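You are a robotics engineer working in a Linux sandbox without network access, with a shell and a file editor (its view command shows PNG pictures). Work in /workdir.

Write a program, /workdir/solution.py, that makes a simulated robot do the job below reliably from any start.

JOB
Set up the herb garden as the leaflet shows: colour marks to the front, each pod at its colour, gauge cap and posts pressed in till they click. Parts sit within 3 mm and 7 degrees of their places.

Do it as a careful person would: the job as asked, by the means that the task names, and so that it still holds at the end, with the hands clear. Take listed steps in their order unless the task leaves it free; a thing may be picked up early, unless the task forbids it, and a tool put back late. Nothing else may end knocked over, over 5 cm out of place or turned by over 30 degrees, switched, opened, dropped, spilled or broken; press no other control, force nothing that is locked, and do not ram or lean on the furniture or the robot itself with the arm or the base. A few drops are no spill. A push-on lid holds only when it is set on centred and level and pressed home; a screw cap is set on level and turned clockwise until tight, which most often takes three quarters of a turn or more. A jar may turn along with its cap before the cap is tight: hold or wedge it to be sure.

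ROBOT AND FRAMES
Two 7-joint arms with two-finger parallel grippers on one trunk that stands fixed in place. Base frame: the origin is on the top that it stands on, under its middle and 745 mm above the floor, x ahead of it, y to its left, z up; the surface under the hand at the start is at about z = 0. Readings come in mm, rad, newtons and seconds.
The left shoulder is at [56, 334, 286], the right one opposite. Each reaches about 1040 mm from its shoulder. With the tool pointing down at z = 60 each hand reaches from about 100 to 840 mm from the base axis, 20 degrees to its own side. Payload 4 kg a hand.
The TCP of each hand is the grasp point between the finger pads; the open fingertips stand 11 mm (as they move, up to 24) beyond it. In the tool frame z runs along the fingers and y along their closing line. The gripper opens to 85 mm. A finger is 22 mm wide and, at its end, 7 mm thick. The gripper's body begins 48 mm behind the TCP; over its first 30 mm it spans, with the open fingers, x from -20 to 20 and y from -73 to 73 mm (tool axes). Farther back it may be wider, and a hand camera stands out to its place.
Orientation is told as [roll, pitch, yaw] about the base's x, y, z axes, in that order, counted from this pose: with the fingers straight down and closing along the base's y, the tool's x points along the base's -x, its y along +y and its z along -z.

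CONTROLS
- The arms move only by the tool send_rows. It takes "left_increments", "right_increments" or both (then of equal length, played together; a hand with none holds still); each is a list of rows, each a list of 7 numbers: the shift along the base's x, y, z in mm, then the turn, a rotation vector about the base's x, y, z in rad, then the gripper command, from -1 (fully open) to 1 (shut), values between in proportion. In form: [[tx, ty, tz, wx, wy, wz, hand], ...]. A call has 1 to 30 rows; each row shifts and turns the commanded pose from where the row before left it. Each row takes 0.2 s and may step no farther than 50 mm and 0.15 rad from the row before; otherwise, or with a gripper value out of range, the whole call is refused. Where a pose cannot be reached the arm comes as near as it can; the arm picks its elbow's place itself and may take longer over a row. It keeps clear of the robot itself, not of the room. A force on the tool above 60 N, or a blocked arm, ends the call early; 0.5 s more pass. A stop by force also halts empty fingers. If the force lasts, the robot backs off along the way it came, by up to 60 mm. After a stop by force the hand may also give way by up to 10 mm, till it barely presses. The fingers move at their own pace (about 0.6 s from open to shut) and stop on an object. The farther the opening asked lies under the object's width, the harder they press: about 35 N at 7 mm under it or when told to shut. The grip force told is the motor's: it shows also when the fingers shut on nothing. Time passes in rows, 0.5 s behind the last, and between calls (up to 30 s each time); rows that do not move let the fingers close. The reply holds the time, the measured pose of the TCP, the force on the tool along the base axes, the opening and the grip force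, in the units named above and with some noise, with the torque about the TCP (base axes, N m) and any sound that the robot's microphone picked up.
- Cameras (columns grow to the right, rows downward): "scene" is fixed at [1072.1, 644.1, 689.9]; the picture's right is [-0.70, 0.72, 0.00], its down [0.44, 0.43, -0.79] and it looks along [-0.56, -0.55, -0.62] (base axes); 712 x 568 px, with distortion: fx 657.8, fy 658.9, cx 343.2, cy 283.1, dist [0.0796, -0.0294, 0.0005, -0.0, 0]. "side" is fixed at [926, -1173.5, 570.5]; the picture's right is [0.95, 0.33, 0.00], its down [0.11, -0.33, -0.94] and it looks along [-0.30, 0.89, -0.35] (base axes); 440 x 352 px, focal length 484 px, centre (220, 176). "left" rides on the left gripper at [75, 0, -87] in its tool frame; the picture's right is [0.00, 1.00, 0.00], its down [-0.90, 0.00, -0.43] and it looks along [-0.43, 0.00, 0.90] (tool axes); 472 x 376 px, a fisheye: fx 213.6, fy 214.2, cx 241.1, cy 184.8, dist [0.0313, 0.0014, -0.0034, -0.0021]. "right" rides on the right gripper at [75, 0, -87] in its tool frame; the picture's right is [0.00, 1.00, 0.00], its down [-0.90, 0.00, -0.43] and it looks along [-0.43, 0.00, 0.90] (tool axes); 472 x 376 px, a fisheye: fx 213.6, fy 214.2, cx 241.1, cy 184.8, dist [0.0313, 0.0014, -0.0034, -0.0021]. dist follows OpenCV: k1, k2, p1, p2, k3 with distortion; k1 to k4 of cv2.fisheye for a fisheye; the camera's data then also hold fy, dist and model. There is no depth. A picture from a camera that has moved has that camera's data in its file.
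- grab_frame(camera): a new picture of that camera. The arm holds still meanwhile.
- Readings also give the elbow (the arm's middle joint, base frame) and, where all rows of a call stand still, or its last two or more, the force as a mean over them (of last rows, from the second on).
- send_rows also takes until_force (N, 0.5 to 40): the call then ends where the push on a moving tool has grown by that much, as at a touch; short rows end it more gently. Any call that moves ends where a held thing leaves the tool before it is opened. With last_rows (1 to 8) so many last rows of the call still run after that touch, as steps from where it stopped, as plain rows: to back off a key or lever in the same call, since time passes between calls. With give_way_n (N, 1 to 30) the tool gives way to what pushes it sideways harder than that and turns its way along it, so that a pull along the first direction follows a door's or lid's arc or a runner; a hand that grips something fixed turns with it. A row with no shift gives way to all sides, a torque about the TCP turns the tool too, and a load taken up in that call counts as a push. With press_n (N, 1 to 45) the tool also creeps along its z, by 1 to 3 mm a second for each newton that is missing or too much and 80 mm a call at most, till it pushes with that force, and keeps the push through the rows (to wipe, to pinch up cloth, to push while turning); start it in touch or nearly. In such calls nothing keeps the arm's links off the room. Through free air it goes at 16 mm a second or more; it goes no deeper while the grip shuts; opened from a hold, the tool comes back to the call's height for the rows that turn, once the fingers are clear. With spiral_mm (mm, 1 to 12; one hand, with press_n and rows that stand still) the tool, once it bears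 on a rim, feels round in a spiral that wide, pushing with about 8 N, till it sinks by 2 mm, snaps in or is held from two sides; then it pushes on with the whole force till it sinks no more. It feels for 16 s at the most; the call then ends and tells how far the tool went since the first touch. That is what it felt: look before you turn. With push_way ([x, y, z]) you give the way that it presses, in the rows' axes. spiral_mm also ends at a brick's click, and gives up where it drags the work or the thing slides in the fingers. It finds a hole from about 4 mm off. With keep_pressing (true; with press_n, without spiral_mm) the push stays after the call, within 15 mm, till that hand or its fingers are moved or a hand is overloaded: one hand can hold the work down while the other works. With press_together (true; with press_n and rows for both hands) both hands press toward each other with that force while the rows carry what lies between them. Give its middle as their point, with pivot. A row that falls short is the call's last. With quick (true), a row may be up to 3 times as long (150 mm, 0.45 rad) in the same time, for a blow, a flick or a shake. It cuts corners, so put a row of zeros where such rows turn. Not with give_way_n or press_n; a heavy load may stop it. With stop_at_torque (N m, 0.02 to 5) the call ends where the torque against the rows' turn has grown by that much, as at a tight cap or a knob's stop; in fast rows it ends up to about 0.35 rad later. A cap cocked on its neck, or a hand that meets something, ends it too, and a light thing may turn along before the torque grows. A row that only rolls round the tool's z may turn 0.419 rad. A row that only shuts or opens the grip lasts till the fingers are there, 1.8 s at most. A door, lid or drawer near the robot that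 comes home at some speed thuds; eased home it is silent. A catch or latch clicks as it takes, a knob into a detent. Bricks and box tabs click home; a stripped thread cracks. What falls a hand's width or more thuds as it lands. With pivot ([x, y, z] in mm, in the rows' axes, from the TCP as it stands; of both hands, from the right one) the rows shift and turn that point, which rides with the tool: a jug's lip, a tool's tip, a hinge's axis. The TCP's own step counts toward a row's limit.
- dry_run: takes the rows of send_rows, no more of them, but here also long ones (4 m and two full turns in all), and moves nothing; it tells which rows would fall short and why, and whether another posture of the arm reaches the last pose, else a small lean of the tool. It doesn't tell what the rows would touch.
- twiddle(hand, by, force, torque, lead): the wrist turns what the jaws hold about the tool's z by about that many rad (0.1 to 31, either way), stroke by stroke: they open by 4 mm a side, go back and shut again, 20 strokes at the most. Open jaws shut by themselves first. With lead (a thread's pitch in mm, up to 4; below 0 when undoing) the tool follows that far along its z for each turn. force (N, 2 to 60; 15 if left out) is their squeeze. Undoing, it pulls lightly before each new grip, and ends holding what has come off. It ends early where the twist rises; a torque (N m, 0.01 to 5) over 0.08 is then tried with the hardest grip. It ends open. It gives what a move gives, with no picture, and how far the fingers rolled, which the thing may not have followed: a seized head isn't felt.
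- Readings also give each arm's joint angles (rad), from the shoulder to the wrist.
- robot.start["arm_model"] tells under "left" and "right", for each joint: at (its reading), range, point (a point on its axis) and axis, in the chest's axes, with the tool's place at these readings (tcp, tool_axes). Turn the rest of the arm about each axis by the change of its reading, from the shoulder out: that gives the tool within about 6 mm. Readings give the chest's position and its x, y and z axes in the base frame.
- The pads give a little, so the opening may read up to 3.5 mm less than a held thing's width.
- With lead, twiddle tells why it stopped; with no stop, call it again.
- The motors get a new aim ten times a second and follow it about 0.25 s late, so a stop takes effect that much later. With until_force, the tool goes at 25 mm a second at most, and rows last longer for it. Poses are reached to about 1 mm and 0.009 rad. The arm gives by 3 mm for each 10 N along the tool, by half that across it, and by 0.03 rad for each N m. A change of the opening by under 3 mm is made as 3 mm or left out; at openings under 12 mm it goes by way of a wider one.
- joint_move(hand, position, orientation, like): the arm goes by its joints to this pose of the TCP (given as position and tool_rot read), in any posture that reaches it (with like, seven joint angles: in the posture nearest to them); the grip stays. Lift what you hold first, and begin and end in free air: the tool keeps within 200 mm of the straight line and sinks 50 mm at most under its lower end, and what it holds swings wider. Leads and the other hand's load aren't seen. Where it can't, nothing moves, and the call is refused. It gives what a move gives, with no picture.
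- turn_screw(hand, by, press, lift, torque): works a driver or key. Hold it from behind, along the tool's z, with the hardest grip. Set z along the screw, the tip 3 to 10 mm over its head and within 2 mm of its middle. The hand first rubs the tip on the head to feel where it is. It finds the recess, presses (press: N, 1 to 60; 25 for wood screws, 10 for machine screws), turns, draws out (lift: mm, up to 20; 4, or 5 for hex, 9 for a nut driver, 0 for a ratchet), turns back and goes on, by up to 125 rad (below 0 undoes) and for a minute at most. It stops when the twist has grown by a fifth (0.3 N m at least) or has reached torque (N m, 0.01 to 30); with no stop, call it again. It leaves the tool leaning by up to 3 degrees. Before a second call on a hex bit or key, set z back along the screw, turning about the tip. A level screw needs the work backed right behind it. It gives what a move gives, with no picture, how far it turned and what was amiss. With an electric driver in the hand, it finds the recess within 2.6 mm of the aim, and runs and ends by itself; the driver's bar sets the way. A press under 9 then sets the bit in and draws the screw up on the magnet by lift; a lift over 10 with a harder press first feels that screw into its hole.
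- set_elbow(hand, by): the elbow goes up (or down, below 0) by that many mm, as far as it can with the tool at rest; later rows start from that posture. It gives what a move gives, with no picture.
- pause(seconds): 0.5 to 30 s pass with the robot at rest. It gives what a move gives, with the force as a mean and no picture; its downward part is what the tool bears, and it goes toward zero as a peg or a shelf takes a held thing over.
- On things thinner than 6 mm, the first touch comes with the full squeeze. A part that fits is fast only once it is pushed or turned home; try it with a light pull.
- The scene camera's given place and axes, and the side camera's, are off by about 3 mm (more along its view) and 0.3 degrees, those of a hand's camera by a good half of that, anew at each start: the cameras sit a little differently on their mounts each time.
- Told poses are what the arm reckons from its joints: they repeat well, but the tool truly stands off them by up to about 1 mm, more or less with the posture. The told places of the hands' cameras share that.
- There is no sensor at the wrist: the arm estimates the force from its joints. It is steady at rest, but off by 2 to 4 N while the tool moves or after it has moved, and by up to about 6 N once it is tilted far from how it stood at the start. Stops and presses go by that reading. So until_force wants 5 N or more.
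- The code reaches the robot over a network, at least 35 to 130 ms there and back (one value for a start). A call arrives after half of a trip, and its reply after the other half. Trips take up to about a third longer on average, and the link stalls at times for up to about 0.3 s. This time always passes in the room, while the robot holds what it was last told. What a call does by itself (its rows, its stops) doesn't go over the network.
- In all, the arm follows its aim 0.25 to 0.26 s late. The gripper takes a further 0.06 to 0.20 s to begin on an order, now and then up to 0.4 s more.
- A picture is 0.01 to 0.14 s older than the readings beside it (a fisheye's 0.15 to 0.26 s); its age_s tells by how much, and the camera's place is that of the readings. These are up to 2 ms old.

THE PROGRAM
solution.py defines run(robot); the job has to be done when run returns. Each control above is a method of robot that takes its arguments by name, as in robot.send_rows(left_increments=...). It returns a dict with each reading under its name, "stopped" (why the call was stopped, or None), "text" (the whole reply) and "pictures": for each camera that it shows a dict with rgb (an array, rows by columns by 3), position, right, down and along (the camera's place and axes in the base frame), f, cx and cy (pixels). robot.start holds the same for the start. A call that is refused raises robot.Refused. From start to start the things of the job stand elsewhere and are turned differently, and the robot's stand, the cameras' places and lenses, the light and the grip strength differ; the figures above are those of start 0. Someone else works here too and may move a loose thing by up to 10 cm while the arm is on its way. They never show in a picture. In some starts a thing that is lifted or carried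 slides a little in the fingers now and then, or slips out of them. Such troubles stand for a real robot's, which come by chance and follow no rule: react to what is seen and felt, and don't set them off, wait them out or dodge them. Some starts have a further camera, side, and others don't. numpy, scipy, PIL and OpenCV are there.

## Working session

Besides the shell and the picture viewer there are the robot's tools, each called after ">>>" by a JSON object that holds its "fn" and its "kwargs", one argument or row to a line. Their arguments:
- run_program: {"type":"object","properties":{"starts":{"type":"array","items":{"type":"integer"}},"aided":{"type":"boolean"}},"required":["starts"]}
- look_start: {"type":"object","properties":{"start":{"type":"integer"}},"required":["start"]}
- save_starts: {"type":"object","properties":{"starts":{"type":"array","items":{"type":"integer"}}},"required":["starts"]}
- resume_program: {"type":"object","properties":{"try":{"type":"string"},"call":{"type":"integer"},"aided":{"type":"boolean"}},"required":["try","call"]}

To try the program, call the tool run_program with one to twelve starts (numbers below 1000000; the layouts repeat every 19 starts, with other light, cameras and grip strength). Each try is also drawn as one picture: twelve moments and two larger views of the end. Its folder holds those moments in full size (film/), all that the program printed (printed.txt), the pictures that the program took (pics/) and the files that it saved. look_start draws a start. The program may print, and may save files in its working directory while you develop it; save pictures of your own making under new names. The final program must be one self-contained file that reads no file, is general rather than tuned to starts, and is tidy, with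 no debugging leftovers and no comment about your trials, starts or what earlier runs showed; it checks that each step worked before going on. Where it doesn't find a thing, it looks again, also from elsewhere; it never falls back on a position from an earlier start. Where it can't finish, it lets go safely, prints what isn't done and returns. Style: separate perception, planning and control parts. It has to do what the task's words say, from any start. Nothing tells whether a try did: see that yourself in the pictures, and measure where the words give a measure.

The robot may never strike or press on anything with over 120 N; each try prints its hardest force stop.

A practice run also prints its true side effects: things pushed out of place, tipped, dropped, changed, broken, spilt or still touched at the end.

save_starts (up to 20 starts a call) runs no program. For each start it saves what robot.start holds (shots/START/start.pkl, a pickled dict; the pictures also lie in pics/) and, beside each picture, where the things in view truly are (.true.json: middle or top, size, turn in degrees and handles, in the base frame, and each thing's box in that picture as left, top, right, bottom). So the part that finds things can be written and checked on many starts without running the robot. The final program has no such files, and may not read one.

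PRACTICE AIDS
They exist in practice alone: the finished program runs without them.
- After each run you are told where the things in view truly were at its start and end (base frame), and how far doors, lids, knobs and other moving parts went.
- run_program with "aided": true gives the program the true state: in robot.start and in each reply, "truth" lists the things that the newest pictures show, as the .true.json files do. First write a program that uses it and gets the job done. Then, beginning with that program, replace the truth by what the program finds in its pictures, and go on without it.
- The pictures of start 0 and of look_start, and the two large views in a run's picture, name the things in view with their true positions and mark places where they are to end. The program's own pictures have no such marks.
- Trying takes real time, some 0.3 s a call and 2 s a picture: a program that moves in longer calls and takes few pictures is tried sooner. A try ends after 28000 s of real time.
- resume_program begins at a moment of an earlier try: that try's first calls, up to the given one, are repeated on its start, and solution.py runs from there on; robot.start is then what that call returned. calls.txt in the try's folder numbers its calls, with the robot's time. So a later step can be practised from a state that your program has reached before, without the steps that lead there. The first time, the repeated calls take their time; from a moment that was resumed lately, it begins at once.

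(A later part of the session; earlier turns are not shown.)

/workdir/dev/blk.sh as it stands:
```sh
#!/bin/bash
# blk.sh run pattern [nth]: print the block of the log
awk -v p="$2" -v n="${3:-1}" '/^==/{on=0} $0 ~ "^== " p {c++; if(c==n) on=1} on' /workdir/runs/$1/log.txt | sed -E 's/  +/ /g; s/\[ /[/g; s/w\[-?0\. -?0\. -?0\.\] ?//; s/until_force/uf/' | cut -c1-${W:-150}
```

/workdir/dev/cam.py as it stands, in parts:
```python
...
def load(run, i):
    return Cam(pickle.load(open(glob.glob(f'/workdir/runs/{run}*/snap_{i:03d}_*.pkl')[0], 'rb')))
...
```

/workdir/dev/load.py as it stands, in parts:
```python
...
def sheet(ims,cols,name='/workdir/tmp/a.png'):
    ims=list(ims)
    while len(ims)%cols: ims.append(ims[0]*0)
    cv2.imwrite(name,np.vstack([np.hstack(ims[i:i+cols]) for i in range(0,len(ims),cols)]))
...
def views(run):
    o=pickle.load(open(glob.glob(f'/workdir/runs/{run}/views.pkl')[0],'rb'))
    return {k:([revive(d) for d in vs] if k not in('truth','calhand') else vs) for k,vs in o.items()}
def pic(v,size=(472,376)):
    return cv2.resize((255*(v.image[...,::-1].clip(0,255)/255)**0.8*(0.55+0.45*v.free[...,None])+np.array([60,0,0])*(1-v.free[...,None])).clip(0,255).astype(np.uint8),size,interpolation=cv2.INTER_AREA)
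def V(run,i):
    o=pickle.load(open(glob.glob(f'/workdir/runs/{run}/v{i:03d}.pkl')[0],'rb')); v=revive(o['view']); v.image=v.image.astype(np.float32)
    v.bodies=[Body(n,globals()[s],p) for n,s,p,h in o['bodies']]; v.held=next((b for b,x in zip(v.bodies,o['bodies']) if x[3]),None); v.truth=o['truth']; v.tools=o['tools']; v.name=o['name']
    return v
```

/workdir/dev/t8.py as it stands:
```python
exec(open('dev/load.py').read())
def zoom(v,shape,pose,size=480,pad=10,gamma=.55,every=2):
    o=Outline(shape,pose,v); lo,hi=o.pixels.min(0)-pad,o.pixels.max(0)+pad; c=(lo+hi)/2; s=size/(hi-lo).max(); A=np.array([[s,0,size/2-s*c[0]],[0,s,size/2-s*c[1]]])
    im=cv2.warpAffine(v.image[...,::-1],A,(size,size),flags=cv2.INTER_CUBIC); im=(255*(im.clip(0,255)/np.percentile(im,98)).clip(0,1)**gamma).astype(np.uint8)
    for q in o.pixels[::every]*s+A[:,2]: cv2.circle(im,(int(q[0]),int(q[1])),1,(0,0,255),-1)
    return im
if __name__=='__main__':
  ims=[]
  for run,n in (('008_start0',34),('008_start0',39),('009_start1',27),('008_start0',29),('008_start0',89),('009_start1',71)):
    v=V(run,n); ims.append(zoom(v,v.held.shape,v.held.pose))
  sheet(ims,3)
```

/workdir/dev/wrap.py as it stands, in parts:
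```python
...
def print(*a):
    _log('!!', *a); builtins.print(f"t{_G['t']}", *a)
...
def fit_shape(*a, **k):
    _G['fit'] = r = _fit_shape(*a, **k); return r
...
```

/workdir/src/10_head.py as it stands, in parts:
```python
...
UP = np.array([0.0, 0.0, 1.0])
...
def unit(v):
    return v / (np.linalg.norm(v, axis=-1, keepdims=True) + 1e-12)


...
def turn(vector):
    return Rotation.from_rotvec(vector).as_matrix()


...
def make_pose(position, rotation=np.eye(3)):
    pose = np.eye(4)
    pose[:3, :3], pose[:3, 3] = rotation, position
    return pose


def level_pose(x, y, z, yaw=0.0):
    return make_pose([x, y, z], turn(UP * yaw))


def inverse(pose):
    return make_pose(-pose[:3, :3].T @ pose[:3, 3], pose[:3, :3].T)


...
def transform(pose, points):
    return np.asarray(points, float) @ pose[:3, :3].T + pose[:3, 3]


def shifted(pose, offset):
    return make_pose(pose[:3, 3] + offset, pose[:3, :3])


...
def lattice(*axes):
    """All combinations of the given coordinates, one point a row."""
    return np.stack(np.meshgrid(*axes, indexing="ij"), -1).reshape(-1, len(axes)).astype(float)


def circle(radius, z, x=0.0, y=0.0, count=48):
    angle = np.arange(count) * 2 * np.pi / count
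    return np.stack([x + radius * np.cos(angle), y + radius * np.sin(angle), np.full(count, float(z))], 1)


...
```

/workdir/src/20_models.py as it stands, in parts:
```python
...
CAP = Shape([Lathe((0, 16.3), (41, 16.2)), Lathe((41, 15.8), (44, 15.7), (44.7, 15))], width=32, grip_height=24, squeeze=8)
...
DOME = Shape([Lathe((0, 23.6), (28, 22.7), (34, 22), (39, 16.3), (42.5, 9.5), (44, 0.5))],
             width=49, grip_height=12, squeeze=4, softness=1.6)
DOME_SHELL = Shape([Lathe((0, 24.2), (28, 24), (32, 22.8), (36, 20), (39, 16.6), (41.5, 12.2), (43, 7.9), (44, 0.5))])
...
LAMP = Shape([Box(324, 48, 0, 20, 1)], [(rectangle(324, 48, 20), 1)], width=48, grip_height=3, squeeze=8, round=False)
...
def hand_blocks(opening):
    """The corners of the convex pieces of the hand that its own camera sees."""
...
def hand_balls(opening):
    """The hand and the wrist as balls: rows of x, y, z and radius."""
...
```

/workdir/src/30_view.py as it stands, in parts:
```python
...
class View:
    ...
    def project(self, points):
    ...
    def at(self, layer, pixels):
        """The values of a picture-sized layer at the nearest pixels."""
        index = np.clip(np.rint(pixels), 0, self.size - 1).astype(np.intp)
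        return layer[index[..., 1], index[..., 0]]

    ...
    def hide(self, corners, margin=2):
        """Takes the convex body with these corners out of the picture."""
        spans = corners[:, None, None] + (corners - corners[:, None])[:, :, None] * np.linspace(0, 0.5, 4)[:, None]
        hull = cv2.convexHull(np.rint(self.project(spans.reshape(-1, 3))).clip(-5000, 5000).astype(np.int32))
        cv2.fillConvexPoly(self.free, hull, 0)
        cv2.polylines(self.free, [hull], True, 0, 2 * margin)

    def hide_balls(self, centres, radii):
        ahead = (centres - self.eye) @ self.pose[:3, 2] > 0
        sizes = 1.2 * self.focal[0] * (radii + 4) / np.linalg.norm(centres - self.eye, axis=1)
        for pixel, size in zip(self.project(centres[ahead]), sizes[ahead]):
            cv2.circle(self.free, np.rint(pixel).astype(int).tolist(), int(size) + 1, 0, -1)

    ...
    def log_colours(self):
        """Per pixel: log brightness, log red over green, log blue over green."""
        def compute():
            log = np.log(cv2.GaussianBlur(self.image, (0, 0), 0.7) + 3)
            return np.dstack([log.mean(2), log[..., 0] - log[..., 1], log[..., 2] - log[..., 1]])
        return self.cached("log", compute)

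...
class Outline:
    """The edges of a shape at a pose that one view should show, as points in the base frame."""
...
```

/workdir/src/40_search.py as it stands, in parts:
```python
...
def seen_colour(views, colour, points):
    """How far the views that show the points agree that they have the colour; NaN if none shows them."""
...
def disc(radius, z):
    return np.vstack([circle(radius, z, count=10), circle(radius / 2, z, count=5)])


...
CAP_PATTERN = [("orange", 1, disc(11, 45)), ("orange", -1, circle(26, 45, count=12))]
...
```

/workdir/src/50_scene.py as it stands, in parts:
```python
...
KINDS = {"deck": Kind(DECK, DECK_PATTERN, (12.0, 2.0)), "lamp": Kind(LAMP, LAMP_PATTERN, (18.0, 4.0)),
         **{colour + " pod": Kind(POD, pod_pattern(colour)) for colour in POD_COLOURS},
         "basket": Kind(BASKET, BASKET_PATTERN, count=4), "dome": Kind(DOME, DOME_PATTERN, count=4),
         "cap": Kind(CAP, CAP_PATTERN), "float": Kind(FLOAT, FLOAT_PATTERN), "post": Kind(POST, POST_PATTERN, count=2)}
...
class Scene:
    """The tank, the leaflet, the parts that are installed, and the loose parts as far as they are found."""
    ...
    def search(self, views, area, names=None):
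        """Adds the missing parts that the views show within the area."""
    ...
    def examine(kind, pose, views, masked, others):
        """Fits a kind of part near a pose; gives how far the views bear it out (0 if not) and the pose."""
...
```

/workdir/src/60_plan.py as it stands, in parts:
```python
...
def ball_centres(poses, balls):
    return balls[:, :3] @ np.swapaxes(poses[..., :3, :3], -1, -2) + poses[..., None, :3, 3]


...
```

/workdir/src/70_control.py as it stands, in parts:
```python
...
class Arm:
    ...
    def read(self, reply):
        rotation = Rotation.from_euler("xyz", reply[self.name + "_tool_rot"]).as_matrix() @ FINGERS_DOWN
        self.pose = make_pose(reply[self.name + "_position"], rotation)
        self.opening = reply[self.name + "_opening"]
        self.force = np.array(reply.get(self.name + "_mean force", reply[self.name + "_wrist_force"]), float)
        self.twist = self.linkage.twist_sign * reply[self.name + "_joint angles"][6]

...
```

```bash
cd /workdir && ls runs | tail -15; ls runs/011_start8 | head -30; ls runs/011_start8/film; grep -n '!!\|SLID\|ODD' runs/011_start*/log.txt | cut -c1-200 | head -60
```

```text
010_start4
010_start5
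010_start6
010_start7
010_start8
011_start10
011_start13
011_start16
011_start3
011_start4
011_start5
011_start6
011_start7
011_start8
011_start9
calls.txt
film
film.png
log.txt
pics
printed.txt
solution.py
state00.pkl
state01.pkl
state02.pkl
state03.pkl
state04.pkl
state05.pkl
state06.pkl
state07.pkl
state08.pkl
state09.pkl
state10.pkl
state11.pkl
state12.pkl
state13.pkl
state14.pkl
state15.pkl
state16.pkl
state17.pkl
state18.pkl
state19.pkl
v001.pkl
v002.pkl
v003.pkl
00_0s.png
01_45s.png
02_75s.png
03_131s.png
04_170s.png
05_223s.png
06_286s.png
07_351s.png
08_397s.png
09_472s.png
10_537s.png
11_559s.png
runs/011_start10/log.txt:592:!! The herb garden is set up.
runs/011_start13/log.txt:458:    true held - belief, tool axes [ 3.1 -1.1  0.4] tilt 0 vs 0.1 SLID
runs/011_start13/log.txt:460:    true held - belief, tool axes [ 3.1 -1.1  0.4] tilt 0 vs 0.1 SLID
runs/011_start13/log.txt:632:!! The herb garden is set up.
runs/011_start16/log.txt:120:!! Setback: the cap is not where it was.
runs/011_start16/log.txt:245:!! Setback: the right arm has no clear way.
runs/011_start16/log.txt:363:!! Setback: the right arm has no clear way.
runs/011_start16/log.txt:481:!! Setback: the right arm has no clear way.
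runs/011_start16/log.txt:599:!! Setback: the right arm has no clear way.
runs/011_start16/log.txt:717:!! Setback: the right arm has no clear way.
runs/011_start16/log.txt:719:!! Setback while leaving: the right arm fell short.
runs/011_start16/log.txt:720:!! Not done: cap, basket, basket, basket, basket, green pod, purple pod, yellow pod, red pod, dome, dome, dome, dome, post, post, lamp.
runs/011_start3/log.txt:606:!! The herb garden is set up.
runs/011_start4/log.txt:603:!! The herb garden is set up.
runs/011_start5/log.txt:600:!! The herb garden is set up.
runs/011_start6/log.txt:592:!! The herb garden is set up.
runs/011_start7/log.txt:130:!! Setback: the cap is not where it was.
runs/011_start7/log.txt:161:    ODD lamp [516.0, -128.0, 28.0] yaw -179.0 tilt 0 true - belief [ 1. -4. -6.]
runs/011_start7/log.txt:172:!! Setback: the left arm has no clear way.
runs/011_start7/log.txt:213:!! Setback: the left arm has no clear way.
runs/011_start7/log.txt:318:!! Setback: the cap is not where it was.
runs/011_start7/log.txt:354:!! Setback: the left arm fell short.
runs/011_start7/log.txt:399:!! Setback: the left arm has no clear way.
runs/011_start7/log.txt:400:!! Not done: cap, basket, basket, basket, basket, green pod, purple pod, yellow pod, red pod, dome, dome, dome, dome, post, post, lamp.
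runs/011_start8/log.txt:595:    true held - belief, tool axes [-1.6  0.2  6. ] tilt 1 vs 0.6 SLID
runs/011_start8/log.txt:597:    true held - belief, tool axes [-1.6  0.2  6. ] tilt 1 vs 0.6 SLID
runs/011_start8/log.txt:610:!! Setback: the lamp does not go in.
runs/011_start8/log.txt:617:    true held - belief, tool axes [-2.8 -1.9 13.7] tilt 12 vs 12.0 SLID
runs/011_start8/log.txt:619:    true held - belief, tool axes [-2.8 -1.9 13.7] tilt 12 vs 12.0 SLID
runs/011_start8/log.txt:625:    true held - belief, tool axes [-2.5 -0.9 13.4] tilt 1 vs 0.5 SLID
runs/011_start8/log.txt:627:    true held - belief, tool axes [-2.5 -0.9 13.4] tilt 1 vs 0.5 SLID
runs/011_start8/log.txt:638:    ODD lamp [421.0, 63.0, 10.0] yaw -84.0 tilt 180 true - belief [-135.    1. -215.]
runs/011_start8/log.txt:643:!! Not sure: the lamp is not plainly seen at its place.
runs/011_start8/log.txt:644:!! The herb garden is set up.
runs/011_start9/log.txt:607:!! Not sure: the lamp is not plainly seen at its place.
runs/011_start9/log.txt:608:!! The herb garden is set up.
```

View /workdir/start0/pics/000_scene.png

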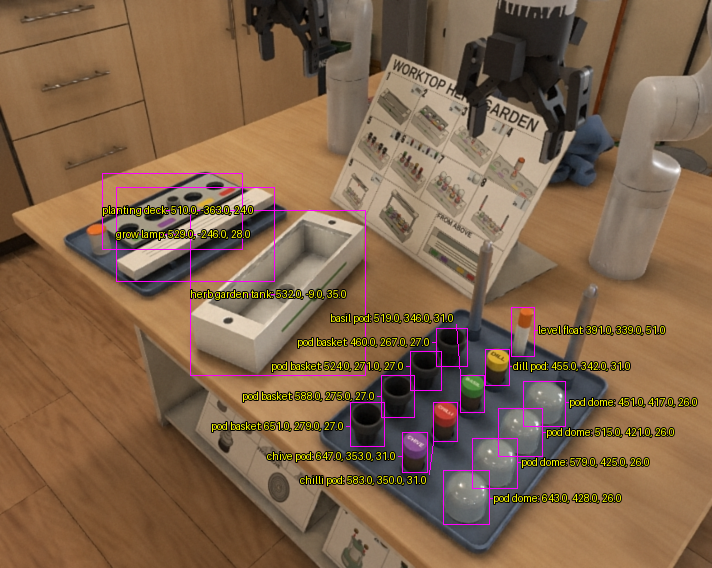

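```bash
cd /workdir && cat > dev/t10.py <<'E'
exec(open('dev/t8.py').read().split("if __name__")[0])
ims=[]
for run,n in (('011_start7',27),('011_start16',24),('011_start3',24),('011_start4',24)):
    import re
    txt=open(f'runs/{run}/log.txt').read().split('== cap')[1]; n=int(re.search(r'pic (\d+)',txt).group(1))
    v=V(run,n); b=[b for b in v.bodies if b.name=='cap'][0]
    others=[o for o in v.bodies if o is not b]
    sc,pose=Scene.examine(KINDS['cap'],b.pose,[v],[v],others)
    print(run,n,sc,pose[:3,3],b.pose[:3,3],'wood',v.wood,[ (c,w,np.nanmean(seen_colour([v],c,transform(pose,p))).round(2)) for c,w,p in CAP_PATTERN])
    print((v.at(v.log_colours(),v.project(transform(pose,disc(11,45))))-v.wood).mean(0), v.at(v.image,v.project(transform(pose,disc(11,45)))).mean(0))
    ims+= [pic(v), cv2.resize(zoom(v,CAP,pose,pad=40,gamma=1),(472,376))]
sheet(ims,4)
E
python dev/t10.py
```

```text
011_start7 27 0.0 [ 655.89 -237.5     4.  ] [ 655.34 -236.19    4.02] wood [ 4.95  0.32 -0.43] [('orange', 1, np.float64(0.29)), ('orange', -1, np.float64(0.0))]
[-0.08  0.28 -0.11] [231.58 125.79  74.32]
011_start16 24 0.0 [ 203.78 -745.41    4.02] [ 203.27 -746.29    4.03] wood [ 4.91  0.28 -0.42] [('orange', 1, np.float64(0.27)), ('orange', -1, np.float64(0.0))]
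[ 0.16  0.17 -0.08] [251.49 161.47 100.34]
011_start3 29 0.7180636077496535 [ 668.92 -373.49    4.09] [ 668.81 -374.05    4.04] wood [ 4.95  0.27 -0.41] [('orange', 1, np.float64(1.0)), ('orange', -1, np.float64(0.0))]
[-0.54  0.46 -0.59] [184.12  87.28  30.17]
011_start4 27 0.28941963844155244 [ 658.61 -344.39    4.07] [ 658.61 -345.23    4.02] wood [ 4.8   0.29 -0.4 ] [('orange', 1, np.float64(0.4)), ('orange', -1, np.float64(0.0))]
[-0.02  0.29 -0.17] [208.21 116.58  67.31]
```

View /workdir/tmp/a.png

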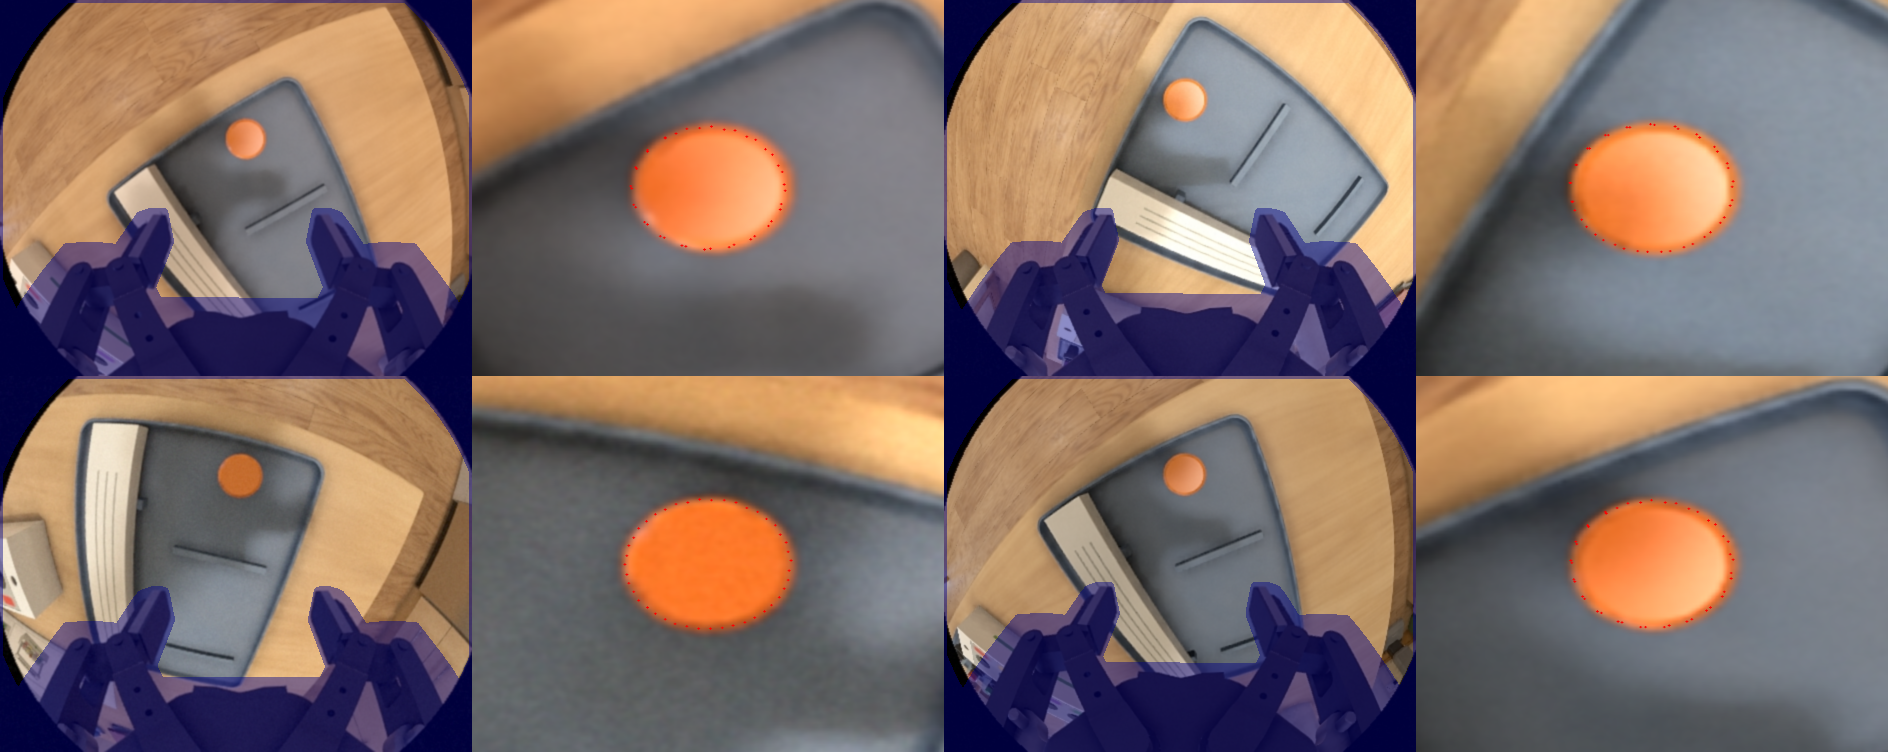

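```bash
cd /workdir && dev/blk.sh 011_start8 lamp 1 | tail -32; grep -n -B12 'SLID' runs/011_start13/log.txt | grep -v '^.*#[0-9]* t' | cut -c1-150 | head -14
```

```text
== lamp 0 t488.8 cpu 46
 choose lamp [533. -201. 16.] right pitch 0.2 cost 1.5
 #381 t492.4 l n14 d[-141.6 490.3 85.3] w[76. 171. 1125.] -> [428.6, 409.8, 366.1] F[1.2 1.4 0.2] o0.0/29.2 
 #383 t495.0 r n10 d[47.9 212.7 -253.6] w[-18. -205. 149.] -> [483.0, -197.8, 111.9] F[-0.3 0.7 -1.5] o85.2/0.0 
 pic 104 right #384
 refine True lamp edge 0.83 [534.9 -201.5 18.7] yaw 177.26 tilt [-0. -4.]
 #385 t496.5 r n4 d[49.3 -3.8 -32.5] w[-4. 6. 2.] -> [532.8, -201.7, 79.9] F[-0.5 1.2 -0.6] o62.4/0.1 
 pic 105 right #386
 refine True lamp edge 0.82 [535. -201.3 18.4] yaw 177.30 tilt [3. -10.]
 #387 t498.9 r n8 d[0. 0. -35.6] {'uf': 8.0} -> [531.9, -201.6, 44.0] F[-0.4 0.9 -1.4] o62.4/0.0 
 #388 t500.5 r n1 d[0. 0. 0.] -> [532.1, -202.0, 44.3] F[-0.3 1. -1.2] o48.0/36.6 
 #389 t501.6 r n3 d[0. 0. 25.] -> [532.3, -201.3, 69.8] F[-0.8 0.2 -2.5] o48.0/36.4 
 #391 t507.0 r n23 d[-96. 247.3 198.2] w[-2. -8. 1732.] -> [436.1, 45.1, 267.8] F[0.1 0.9 -2.9] o48.0/36.6 
 pic 106 right #392
 true held - belief, tool axes [-1.6 0.2 6. ] tilt 1 vs 0.6 SLID
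 pic 107 scene #393
 true held - belief, tool axes [-1.6 0.2 6. ] tilt 1 vs 0.6 SLID
 held True 0.68/0.00/302 moved [0. 1.2 -0. ] [-0. 1. 6.]
 garden True 0.95/0.93/272 [556.3 62.9 0.1] yaw -83.43 tilt [-0. -0.]
 #395 t509.4 r n5 d[118.6 13.9 -6.5] w[-0. -2. 5.] -> [554.7, 58.3, 261.0] F[0. 0.3 -2.5] o48.0/36.2 
 #396 t510.3 r n2 d[0.2 0.9 -2.9] -> [554.8, 60.3, 259.0] F[-1.1 -0.1 -2.9] o48.0/36.4 
 #397 t511.3 r n2 d[0.1 -0.5 -1.5] w[0. 0. -2.] -> [555.1, 59.7, 257.4] F[0.8 0.5 -2.1] o48.0/37.2 
 #398 t512.2 r n2 d[-0.1 0. -0.4] w[-0. 0. -4.] -> [555.4, 59.6, 257.5] F[1.2 0.7 -0.9] o48.0/36.6 
 #399 t513.2 r n2 d[-0.3 0.1 -0.4] w[0. -0. -3.] -> [555.3, 59.6, 257.4] F[1.2 0.9 -0.9] o48.0/36.7 
 part in tank frame [0.2 0.3 231.5] yaw 0.15 tilt [-1. 2.] 0.68
 #400 t514.8 r n4 d[0. 0. -18.5] {'uf': 8.0} -> [555.5, 59.6, 246.7] F[2. 0.7 -0.6] o48.0/37.1 TOUCH 
 part in tank frame [0. 0.4 220.8] yaw 0.11 tilt [5. 4.] 1.0
 #401 t532.0 r n3 d[0. 0. 0.] {'press_n': 10, 'spiral_mm': 4} -> [558.3, 60.3, 245.8] F[0.2 0.4 4.9] o48.0/36.6 {'the right tool went since the first 
 part in tank frame [-0.5 3.3 220. ] yaw 1.35 tilt [9. 3.] 
!! Setback: the lamp does not go in.
446- choose dome [579. 322.   4.] left pitch 0.2 cost 2.6
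448-  pic 93 left #299
449-  refine True dome edge 0.58 [578.5 321.    4. ] yaw 0.00 tilt [-0.  0.]
451-  pic 94 left #301
452-  refine True dome edge 0.52 [578.3 320.7   4. ] yaw 0.00 tilt [0. 1.]
457-  pic 95 left #307
458:    true held - belief, tool axes [ 3.1 -1.1  0.4] tilt 0 vs 0.1 SLID
459-  pic 96 scene #308
460:    true held - belief, tool axes [ 3.1 -1.1  0.4] tilt 0 vs 0.1 SLID
```

```bash
cd /workdir && cat > dev/t11.py <<'E'
exec(open('dev/t8.py').read().split("if __name__")[0])
import re
def helds(run):
    out=[]
    for blk in open(f'runs/{run}/log.txt').read().split('== ')[1:]:
        for n in re.findall(r'pic (\d+) scene #\d+\n(?:    .*\n)*  held',blk): out.append(int(n)-1)
    return out
if __name__=='__main__':
  run=sys.argv[1]; ims=[]
  for n in helds(run):
    v=V(run,n+1); b=v.held
    ims.append(zoom(v,b.shape,b.pose,size=300,pad=14,gamma=.7,every=2))
  sheet(ims,6)
E
python dev/t11.py 011_start8
```

```text
(no output)
```

View /workdir/tmp/a.png

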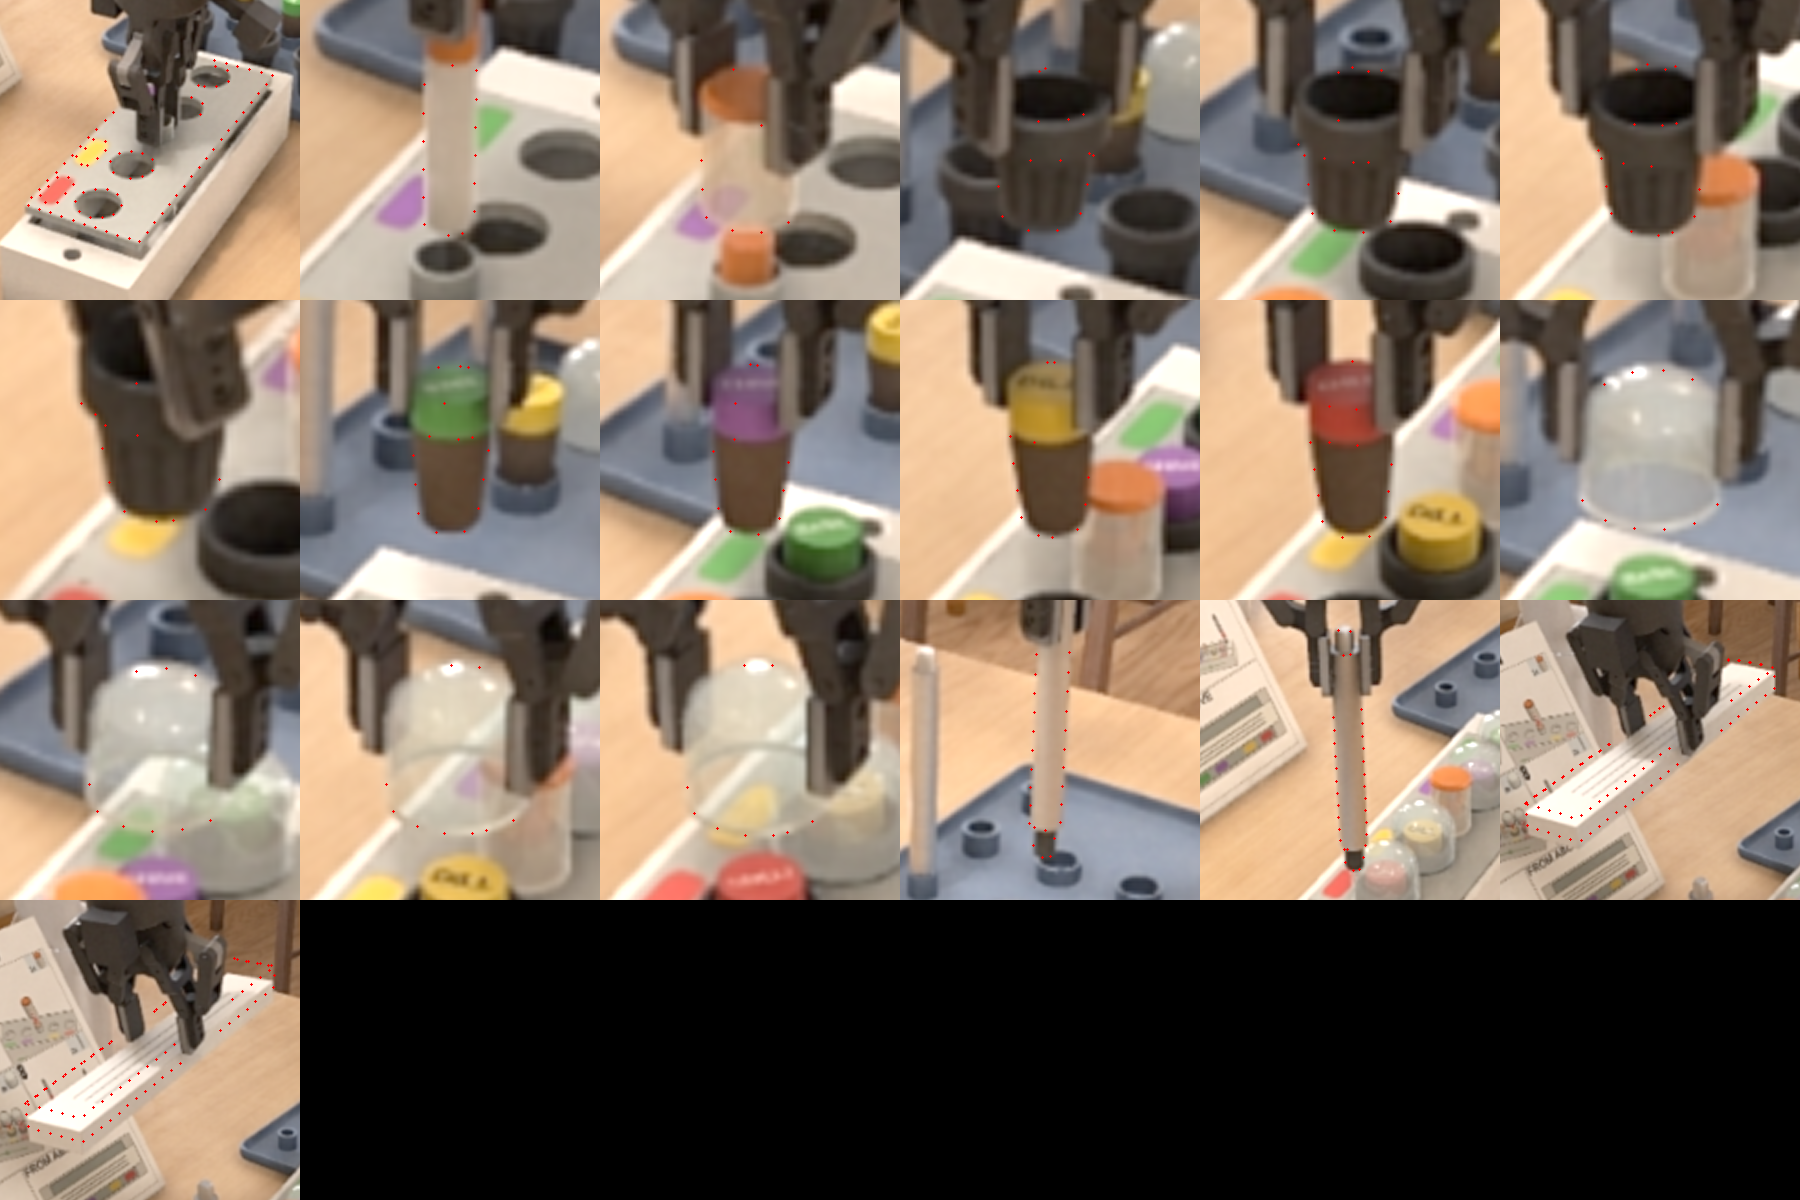

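```bash
cd /workdir && cat > dev/t12.py <<'E'
exec(open('dev/t11.py').read().split("if __name__")[0])
def remask(v):
    v.free[:]=0; v.free[3:-3,3:-3]=1
    for pose,op in v.tools.values():
        for blk in hand_blocks(op): v.hide(transform(pose,blk),1)
        b=hand_balls(op); b=b[b[:,2]<-70]; v.hide_balls(ball_centres(pose,b),b[:,3])
    return v
if __name__=='__main__':
 for run in sys.argv[1:]:
  out=[]
  for n in helds(run):
    h=V(run,n); v=remask(V(run,n+1)); b=h.held; shape=DOME_SHELL if b.shape is DOME else b.shape
    tool=h.tools[h.name][0]; pads=tool@level_pose(0,0,14)
    p=fit_shape(shape,b.pose,[h],(0.4,1,.5,.003,.006,1e-6 if shape.round else .02),(),pads,(3,2,1.5)).pose
    fr=make_pose(b.middle,v.pose[:3,:3])
    f=fit_shape(shape,p,[v],(3,3,.01,1e-6,1e-6,1e-6),(),fr,(3,2,1.5))
    d=(f.pose-p)[:3,3]@v.pose[:3,:3]
    out.append(f'{b.name.split()[-1][:2]}{d[0]:+.1f}{d[1]:+.1f}/{f.support*10:.0f}')
  print(run[4:],' '.join(out))
E
python dev/t12.py 011_start{3,4,5,6,8,9,10,13}
```

```text
Traceback (most recent call last):
  File "/workdir/dev/t12.py", line 1, in <module>
    exec(open('dev/t11.py').read().split("if __name__")[0])
    ~~~~^^^^^^^^^^^^^^^^^^^^^^^^^^^^^^^^^^^^^^^^^^^^^^^^^^^
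  File "<string>", line 1
    exec(open('dev/t8.py').read().split("
                                        ^
SyntaxError: unterminated string literal (detected at line 1)
```

```bash
cd /workdir && cat >> dev/load.py <<'E'
import re
def zoom(v,shape,pose,size=480,pad=10,gamma=.55,every=2):
    o=Outline(shape,pose,v)
    if not len(o.pixels): return np.zeros((size,size,3),np.uint8)
    lo,hi=o.pixels.min(0)-pad,o.pixels.max(0)+pad; c=(lo+hi)/2; s=size/(hi-lo).max(); A=np.array([[s,0,size/2-s*c[0]],[0,s,size/2-s*c[1]]])
    im=cv2.warpAffine(v.image[...,::-1],A,(size,size),flags=cv2.INTER_CUBIC); im=(255*(im.clip(0,255)/np.percentile(im,98)).clip(0,1)**gamma).astype(np.uint8)
    for q in o.pixels[::every]*s+A[:,2]: cv2.circle(im,(int(q[0]),int(q[1])),1,(0,0,255),-1)
    return im
def helds(run):
    out=[]
    for blk in open(f'runs/{run}/log.txt').read().split('== ')[1:]:
        for n in re.findall(r'pic (\d+) scene #\d+\n(?:    .*\n)*  held',blk): out.append(int(n)-1)
    return out
def remask(v):
    v.free[:]=0; v.free[3:-3,3:-3]=1
    for pose,op in v.tools.values():
        for blk in hand_blocks(op): v.hide(transform(pose,blk),1)
        b=hand_balls(op); b=b[b[:,2]<-70]; v.hide_balls(ball_centres(pose,b),b[:,3])
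    return v
E
python - <<'E'
s=open('/workdir/dev/t12.py').read()
open('/workdir/dev/t12.py','w').write("exec(open('dev/load.py').read())\n"+s[s.index("if __name__=="):])
E
python dev/t12.py 011_start{3,4,5,6,8,9,10,13}
```

```text
start3 de-0.7+0.3/9 fl+1.2-0.1/8 ca-0.1-0.1/8 ba+0.5+0.2/10 ba-0.1+0.9/9 ba-0.2+0.3/8 ba-0.2+0.5/7 po+0.1+0.4/9 po-0.3+0.8/10 po-0.0+0.3/10 po-0.2+0.5/10 do+0.2+0.2/8 do-0.2+0.2/9 do+0.3+0.4/9 do-0.4+0.5/6 po+0.2-0.1/8 po+1.2+0.2/9 la-0.6+1.6/9
start4 de-0.5-0.2/8 fl+0.3-0.4/8 ca-1.5-0.6/9 ba-0.7-0.9/9 ba-0.2+0.4/8 ba-0.2+0.7/9 ba-0.1+1.3/8 po-1.0-1.2/9 po-1.1-0.1/9 po-1.0+0.6/7 po-0.5+0.5/10 do+0.1+2.8/6 do-0.2+1.3/8 do-0.9+1.5/8 do-0.7+1.6/9 po-0.4-1.3/9 po-0.7+1.2/9 la-2.0-0.6/10
start5 de+1.6-0.7/8 fl+0.7-0.6/8 ca+1.3-1.7/9 ba+0.4-0.1/8 ba-0.0+0.2/8 ba+0.2+0.5/8 ba+0.1+0.1/9 po+0.4+0.2/9 po-0.3-0.7/10 po-0.0+0.1/10 po+0.2+0.3/10 do-0.3+0.6/8 do+0.3-2.2/5 do-0.3+1.0/6 do+0.2+0.1/9 po+1.9-0.2/9 po-0.1+0.5/10 la+0.4-1.8/9
start6 de+0.8+0.2/9 fl+0.1-0.4/6 ca+0.1+0.3/8 ba+0.1-0.1/6 ba+0.5+0.2/9 ba+0.4+0.0/9 ba+0.1-0.2/8 po+0.5+0.3/9 po+0.2+0.5/9 po+0.2+0.3/8 po+0.5+0.4/10 do+0.7+0.4/8 do+0.5+0.4/10 do+0.6+0.4/8 do-1.4+0.6/5 po+0.1-0.1/9 po+0.0+0.0/0 la+1.0+2.2/10
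start8 de-0.9+0.3/10 fl-0.4-0.7/6 ca-0.4-0.2/9 ba-0.5-0.2/8 ba+0.3-0.4/7 ba-0.2-0.2/8 ba+0.0-0.4/9 po+0.6-0.5/10 po+0.7-0.7/10 po+0.4-0.4/9 po+0.2-0.5/10 do+0.0-0.6/7 do+0.0-0.3/9 do-0.4-0.1/8 do-0.3-0.3/9 po+0.7-0.0/10 po+0.0+0.0/9 la+1.3+3.7/6 la-2.4-2.9/2
start9 de+0.5+0.3/10 fl+0.3-0.7/7 ca+2.2-0.0/9 ba+0.9+0.3/9 ba+1.2-0.4/9 ba+1.1-0.8/9 ba+0.6-0.6/9 po+1.3-1.1/9 po+1.1-1.4/10 po+1.2-1.5/10 po+0.9-1.2/8 do-1.6+1.5/5 do+0.4+0.3/5 do+0.7+0.6/7 do+0.5-0.0/9 po+1.3-0.3/8 po+0.8-0.7/10 la+1.6+0.1/10
start10 de-0.9+0.4/9 fl-0.7-0.3/8 ca-0.9-0.0/9 ba-0.9-0.1/10 ba-0.7-0.1/9 ba-0.6+0.3/9 ba-0.9+0.2/8 po-0.5-1.0/10 po-0.7-0.9/10 po-1.1-0.6/10 po-1.0-0.1/10 do-0.3+0.2/9 do-0.5+0.5/9 do-0.5+0.7/8 do-1.2-0.0/7 po-0.5-0.2/9 po-1.1+0.5/9 la-0.7-0.0/9
start13 de-0.1+0.1/9 fl-0.6-0.9/9 ca+0.3+0.1/10 ba+0.4-0.5/8 ba-0.0+0.1/7 ba-1.1-0.3/6 ba-1.4+0.1/6 po-0.8-0.4/8 po-0.4-0.8/9 po-0.6-0.6/9 po-1.0-0.1/9 do-1.0-0.6/6 do-1.3+0.3/6 do-0.1-1.1/8 do-0.6-0.7/8 po-0.7+0.0/10 po-1.8-0.7/8 la+0.6+0.5/9
```

```bash
cd /workdir && cat > dev/t13.py <<'E'
exec(open('dev/load.py').read())
def track(part, views, tool, A=.03, B=.015, C=.5, blur=1.0):
    shape, pads = DOME_SHELL if part.shape is DOME else part.shape, tool @ level_pose(0, 0, 14)
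    spin = 1e-6 if shape.round else 0.02
    centred = fit_shape(shape, part.pose, views[:1], (1e-6, 1.0, 1e-6, 0.003, 1e-6, spin), (), pads, (3, 2, 1.5)).pose
    across = unit(np.cross(tool[:3, 1], UP))
    steps = lattice(np.arange(-8, 9), np.arange(-8, 21))
    slides = steps @ np.array([across, np.cross(tool[:3, 1], across)])
    oddness = np.minimum(np.abs(steps), 4) @ (A, B)
    trials = []
    for tilt in np.linspace(-1, 1, 21) * min(0.3, 28 / shape.radius):
        pose = pads @ make_pose([0, 0, 0], turn([0, tilt, 0])) @ inverse(pads) @ centred
        outlines = [Outline(shape, pose, view, spacing=2) for view in views]
        scores = np.mean([o.score(slides, blur) / max(len(o.points), 20) for o in outlines], 0) - oddness - C*min(abs(tilt)*shape.radius/100,.1)
        trials.append((scores.max(), shifted(pose, slides[np.argmax(scores)])))
    score, pose = max(trials, key=lambda t: t[0])
    fit = fit_shape(shape, pose, views[:1], (0.4, 1.0, 0.5, 0.003, 0.006, spin), (), pads, (3, 2, 1.5))
    return fit, score
if __name__=='__main__':
 rng=np.random.default_rng(0); res={}; t0=time.time(); kw=eval(sys.argv[1])
 for run in sys.argv[2:]:
    for n in helds(run):
        h=V(run,n); v=remask(V(run,n+1)); b=h.held; tool=h.tools[h.name][0]; p0=b.pose; pads=tool@level_pose(0,0,14)
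        shape=DOME_SHELL if b.shape is DOME else b.shape
        ref=fit_shape(shape,p0,[h],(0.4,1,.5,.003,.006,1e-6 if shape.round else .02),(),pads,(3,2,1.5)).pose
        f,sc=track(b,[h,v],tool,**kw); d=inverse(pads)@f.pose@inverse(ref)@pads
        if np.linalg.norm(d[[0,2],3])>1.5 or abs(d[0,2])>.02: print(run[4:],n,b.name,f'{sc:.2f} {f.support:.2f}',d[:3,3].round(1),round(d[0,2],3))
        res.setdefault(b.name.split()[-1]+' score',[]).append((sc,f.support,0,0))
        if run.endswith('8') and b.shape is LAMP: continue
        for k in range(3):
            if k==0: b.pose=shifted(p0,UP*rng.uniform(3,12))
            elif k==1: b.pose=pads@make_pose([rng.normal()*3,0,-rng.normal()*3-3])@inverse(pads)@p0
            else: b.pose=pads@make_pose([rng.normal()*2.5,0,-rng.normal()*3-3],turn([0,rng.normal()*min(.08,7/b.shape.radius),0]))@inverse(pads)@p0
            f,sc=track(b,[h,v],tool,**kw); e=(f.pose-ref)[:3,3]
            res.setdefault(b.name.split()[-1]+str(k),[]).append((np.hypot(*e[:2]),abs(e[2]),abs((inverse(ref)@f.pose)[:2,2]).max()*100,1))
 for k,r in res.items():
    r=np.array(r)
    if 'score' in k: print(k,r[:,0].min().round(2),r[:,1].min().round(2))
    else: print('  ',k,len(r),'lat',np.percentile(r[:,0],[50,80,95]).round(1),'z',np.percentile(r[:,1],[50,80,95]).round(1),'tilt%',np.percentile(r[:,2],[50,80,95]).round(1))
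 print(time.time()-t0)
E
python dev/t13.py "{}" 011_start{3,4,5,6,8,9,10,13}
```

```text
start3 26 float 0.38 0.45 [-0.3  0.  -0.2] 0.028
start3 31 cap 0.30 0.68 [-0.1  0.1 -0. ] 0.029
start3 56 green pod 0.51 0.85 [-0.2 -0.  -0.1] 0.029
start3 76 dome 0.38 0.72 [-0.3 -0.1 -0.1] 0.059
start3 86 dome 0.35 0.72 [ 0.3 -0.1  0.1] -0.059
start4 34 basket 0.62 0.55 [-0.1  0.  -0. ] 0.03
start4 44 basket 0.56 0.56 [-0.3 -0.1  0.7] -0.03
start4 49 basket 0.50 0.56 [-0.3 -0.1  0.6] -0.029
start4 59 purple pod 0.48 0.63 [-0.1  0.2 -0.2] 0.03
start4 74 dome 0.27 0.61 [0.1 0.1 5.1] -0.03
start4 79 dome 0.38 0.43 [0.2 0.1 0.1] 0.06
start4 84 dome 0.27 0.54 [ 0.1 -0.   2.1] 0.0
start4 89 dome 0.33 0.45 [ 0.1 -0.   0.1] 0.03
start4 94 post 0.36 0.61 [-0.1  0.1 -0. ] 0.029
start5 24 float 0.41 0.65 [0.1 0.1 0.1] -0.029
start5 29 cap 0.26 0.42 [ 0.3 -0.1  0.1] -0.029
start5 34 basket 0.54 0.81 [ 0.1 -0.   0.3] -0.059
start5 39 basket 0.59 0.68 [-0.  -0.   0.1] -0.028
start5 54 green pod 0.50 0.68 [0.1 0.1 0.2] -0.03
start5 74 dome 0.38 0.78 [0.5 0.2 0.3] -0.058
start5 84 dome 0.29 0.77 [0.2 0.1 0.1] -0.029
start5 89 dome 0.35 0.44 [-0.1  0.1 -1.1] 0.03
start6 49 basket 0.57 0.72 [-0.1  0.   0.1] -0.027
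start6 69 red pod 0.54 0.73 [0.2 0.  0.2] -0.029
start6 74 dome 0.26 0.57 [ 0.   0.2 -0.9] 0.06
start6 79 dome 0.28 0.73 [-0.1  0.1 -0. ] 0.03
start6 84 dome 0.35 0.76 [ 0.2 -0.1 -0.7] 0.03
start8 61 purple pod 0.51 0.68 [0.2 0.1 0.2] -0.03
start8 81 dome 0.37 0.78 [-0.2  0.  -0. ] 0.029
start8 106 lamp 0.44 0.68 [-0.4 -0.3  1.7] 0.019
start8 110 lamp 0.37 0.56 [-2.2 -1.5 10.8] -0.02
start9 29 cap 0.25 0.53 [-0.5 -0.4  1.5] 0.002
start9 79 dome 0.28 0.64 [-0.2  0.  -0.1] 0.03
start9 84 dome 0.18 0.70 [ 0.2 -0.1  0.1] -0.03
start9 99 post 0.39 0.61 [ 0.4  0.2 -2. ] -0.0
start10 44 basket 0.54 0.71 [0.  0.1 0.1] -0.028
start10 69 red pod 0.54 0.80 [-0.1  0.2 -0.1] 0.03
start13 45 cap 0.58 0.74 [-0.1  0.  -0. ] 0.028
start13 50 basket 0.51 0.89 [ 0.  -0.   0.1] -0.029
start13 55 basket 0.49 0.80 [0.  0.  0.2] -0.028
start13 75 purple pod 0.33 0.74 [ 0.7 -0.1 -0.2] -0.031
start13 90 dome 0.40 0.81 [ 0.1  0.6 -1. ] 0.149
start13 95 dome 0.45 0.87 [-0.2 -0.  -0.3] 0.178
start13 100 dome 0.38 0.57 [ 0.1 -0.1  0.1] 0.03
start13 115 post 0.43 0.80 [-0.1  0.  -0.1] 0.029
deck score 0.51 0.6
   deck0 8 lat [0.1 0.3 0.8] z [0.2 0.4 1.2] tilt% [0.  0.1 0.2]
   deck1 8 lat [0.3 1.1 2. ] z [0.3 0.9 1.2] tilt% [0.1 0.1 0.2]
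   deck2 8 lat [1.5 1.8 1.9] z [0.3 1.4 2. ] tilt% [0.6 1.3 2.7]
float score 0.34 0.42
   float0 8 lat [0.6 2.4 2.6] z [0.6 1.2 1.9] tilt% [0.1 2.1 2.1]
   float1 8 lat [0.5 1.3 1.8] z [1.1 2.2 2.9] tilt% [0.1 2.1 2.2]
   float2 8 lat [1.5 3.5 4.2] z [ 1.6  7.7 11.1] tilt% [2.  2.9 5.8]
cap score 0.25 0.42
   cap0 8 lat [0.4 0.7 2.8] z [0.7 1.7 4.9] tilt% [0.  2.9 9.6]
   cap1 8 lat [1.2 2.1 2.3] z [0.8 2.7 3.7] tilt% [0.1 1.8 4.3]
   cap2 8 lat [1.2 1.5 3.9] z [1.4 2.3 5.5] tilt% [ 1.   8.6 14.3]
basket score 0.48 0.55
   basket0 32 lat [0.3 0.8 1.1] z [0.3 0.7 1.1] tilt% [0.1 1.7 2.5]
   basket1 32 lat [0.6 1.8 3.6] z [0.8 1.8 4.4] tilt% [0.1 2.5 3. ]
   basket2 32 lat [0.7 1.3 5.3] z [1.1 2.2 4.3] tilt% [1.8 2.7 6.1]
pod score 0.33 0.56
   pod0 32 lat [0.3 1.3 2.2] z [0.4 0.8 1.7] tilt% [0.  2.6 4.2]
   pod1 32 lat [1.2 2.2 5.9] z [1.2 3.8 6.9] tilt% [0.1 4.3 6.7]
   pod2 32 lat [1.3 1.9 7.7] z [1.4 3.  5. ] tilt% [1.8 4.5 8.9]
dome score 0.18 0.43
   dome0 32 lat [0.4 1.3 2.3] z [1.3 2.4 4. ] tilt% [2.7 5.7 8.7]
   dome1 32 lat [1.1 2.  2.5] z [2.4 4.5 5.5] tilt% [ 2.9  7.5 14.2]
   dome2 32 lat [1.3 2.4 6.6] z [2.2 3.7 6.8] tilt% [ 5.5 12.8 20.7]
post score 0.18 0.53
   post0 16 lat [0.1 0.3 4.1] z [1.7 2.7 5.2] tilt% [0.1 0.1 2.7]
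   post1 16 lat [0.8 2.4 4.3] z [1.5 3.2 5.4] tilt% [0.1 2.2 2.8]
   post2 16 lat [1.4 2.  6.5] z [1.9 2.9 6.4] tilt% [0.7 2.4 6.1]
lamp score 0.37 0.56
   lamp0 7 lat [0.3 0.9 1.1] z [1.  3.1 3.7] tilt% [0.3 1.5 1.9]
   lamp1 7 lat [2.7 3.  3.3] z [0.5 1.9 4.4] tilt% [0.3 0.9 1.6]
   lamp2 7 lat [2.1 2.5 3. ] z [1.  2.2 5.2] tilt% [1.2 3.5 4. ]
273.7269444465637
```

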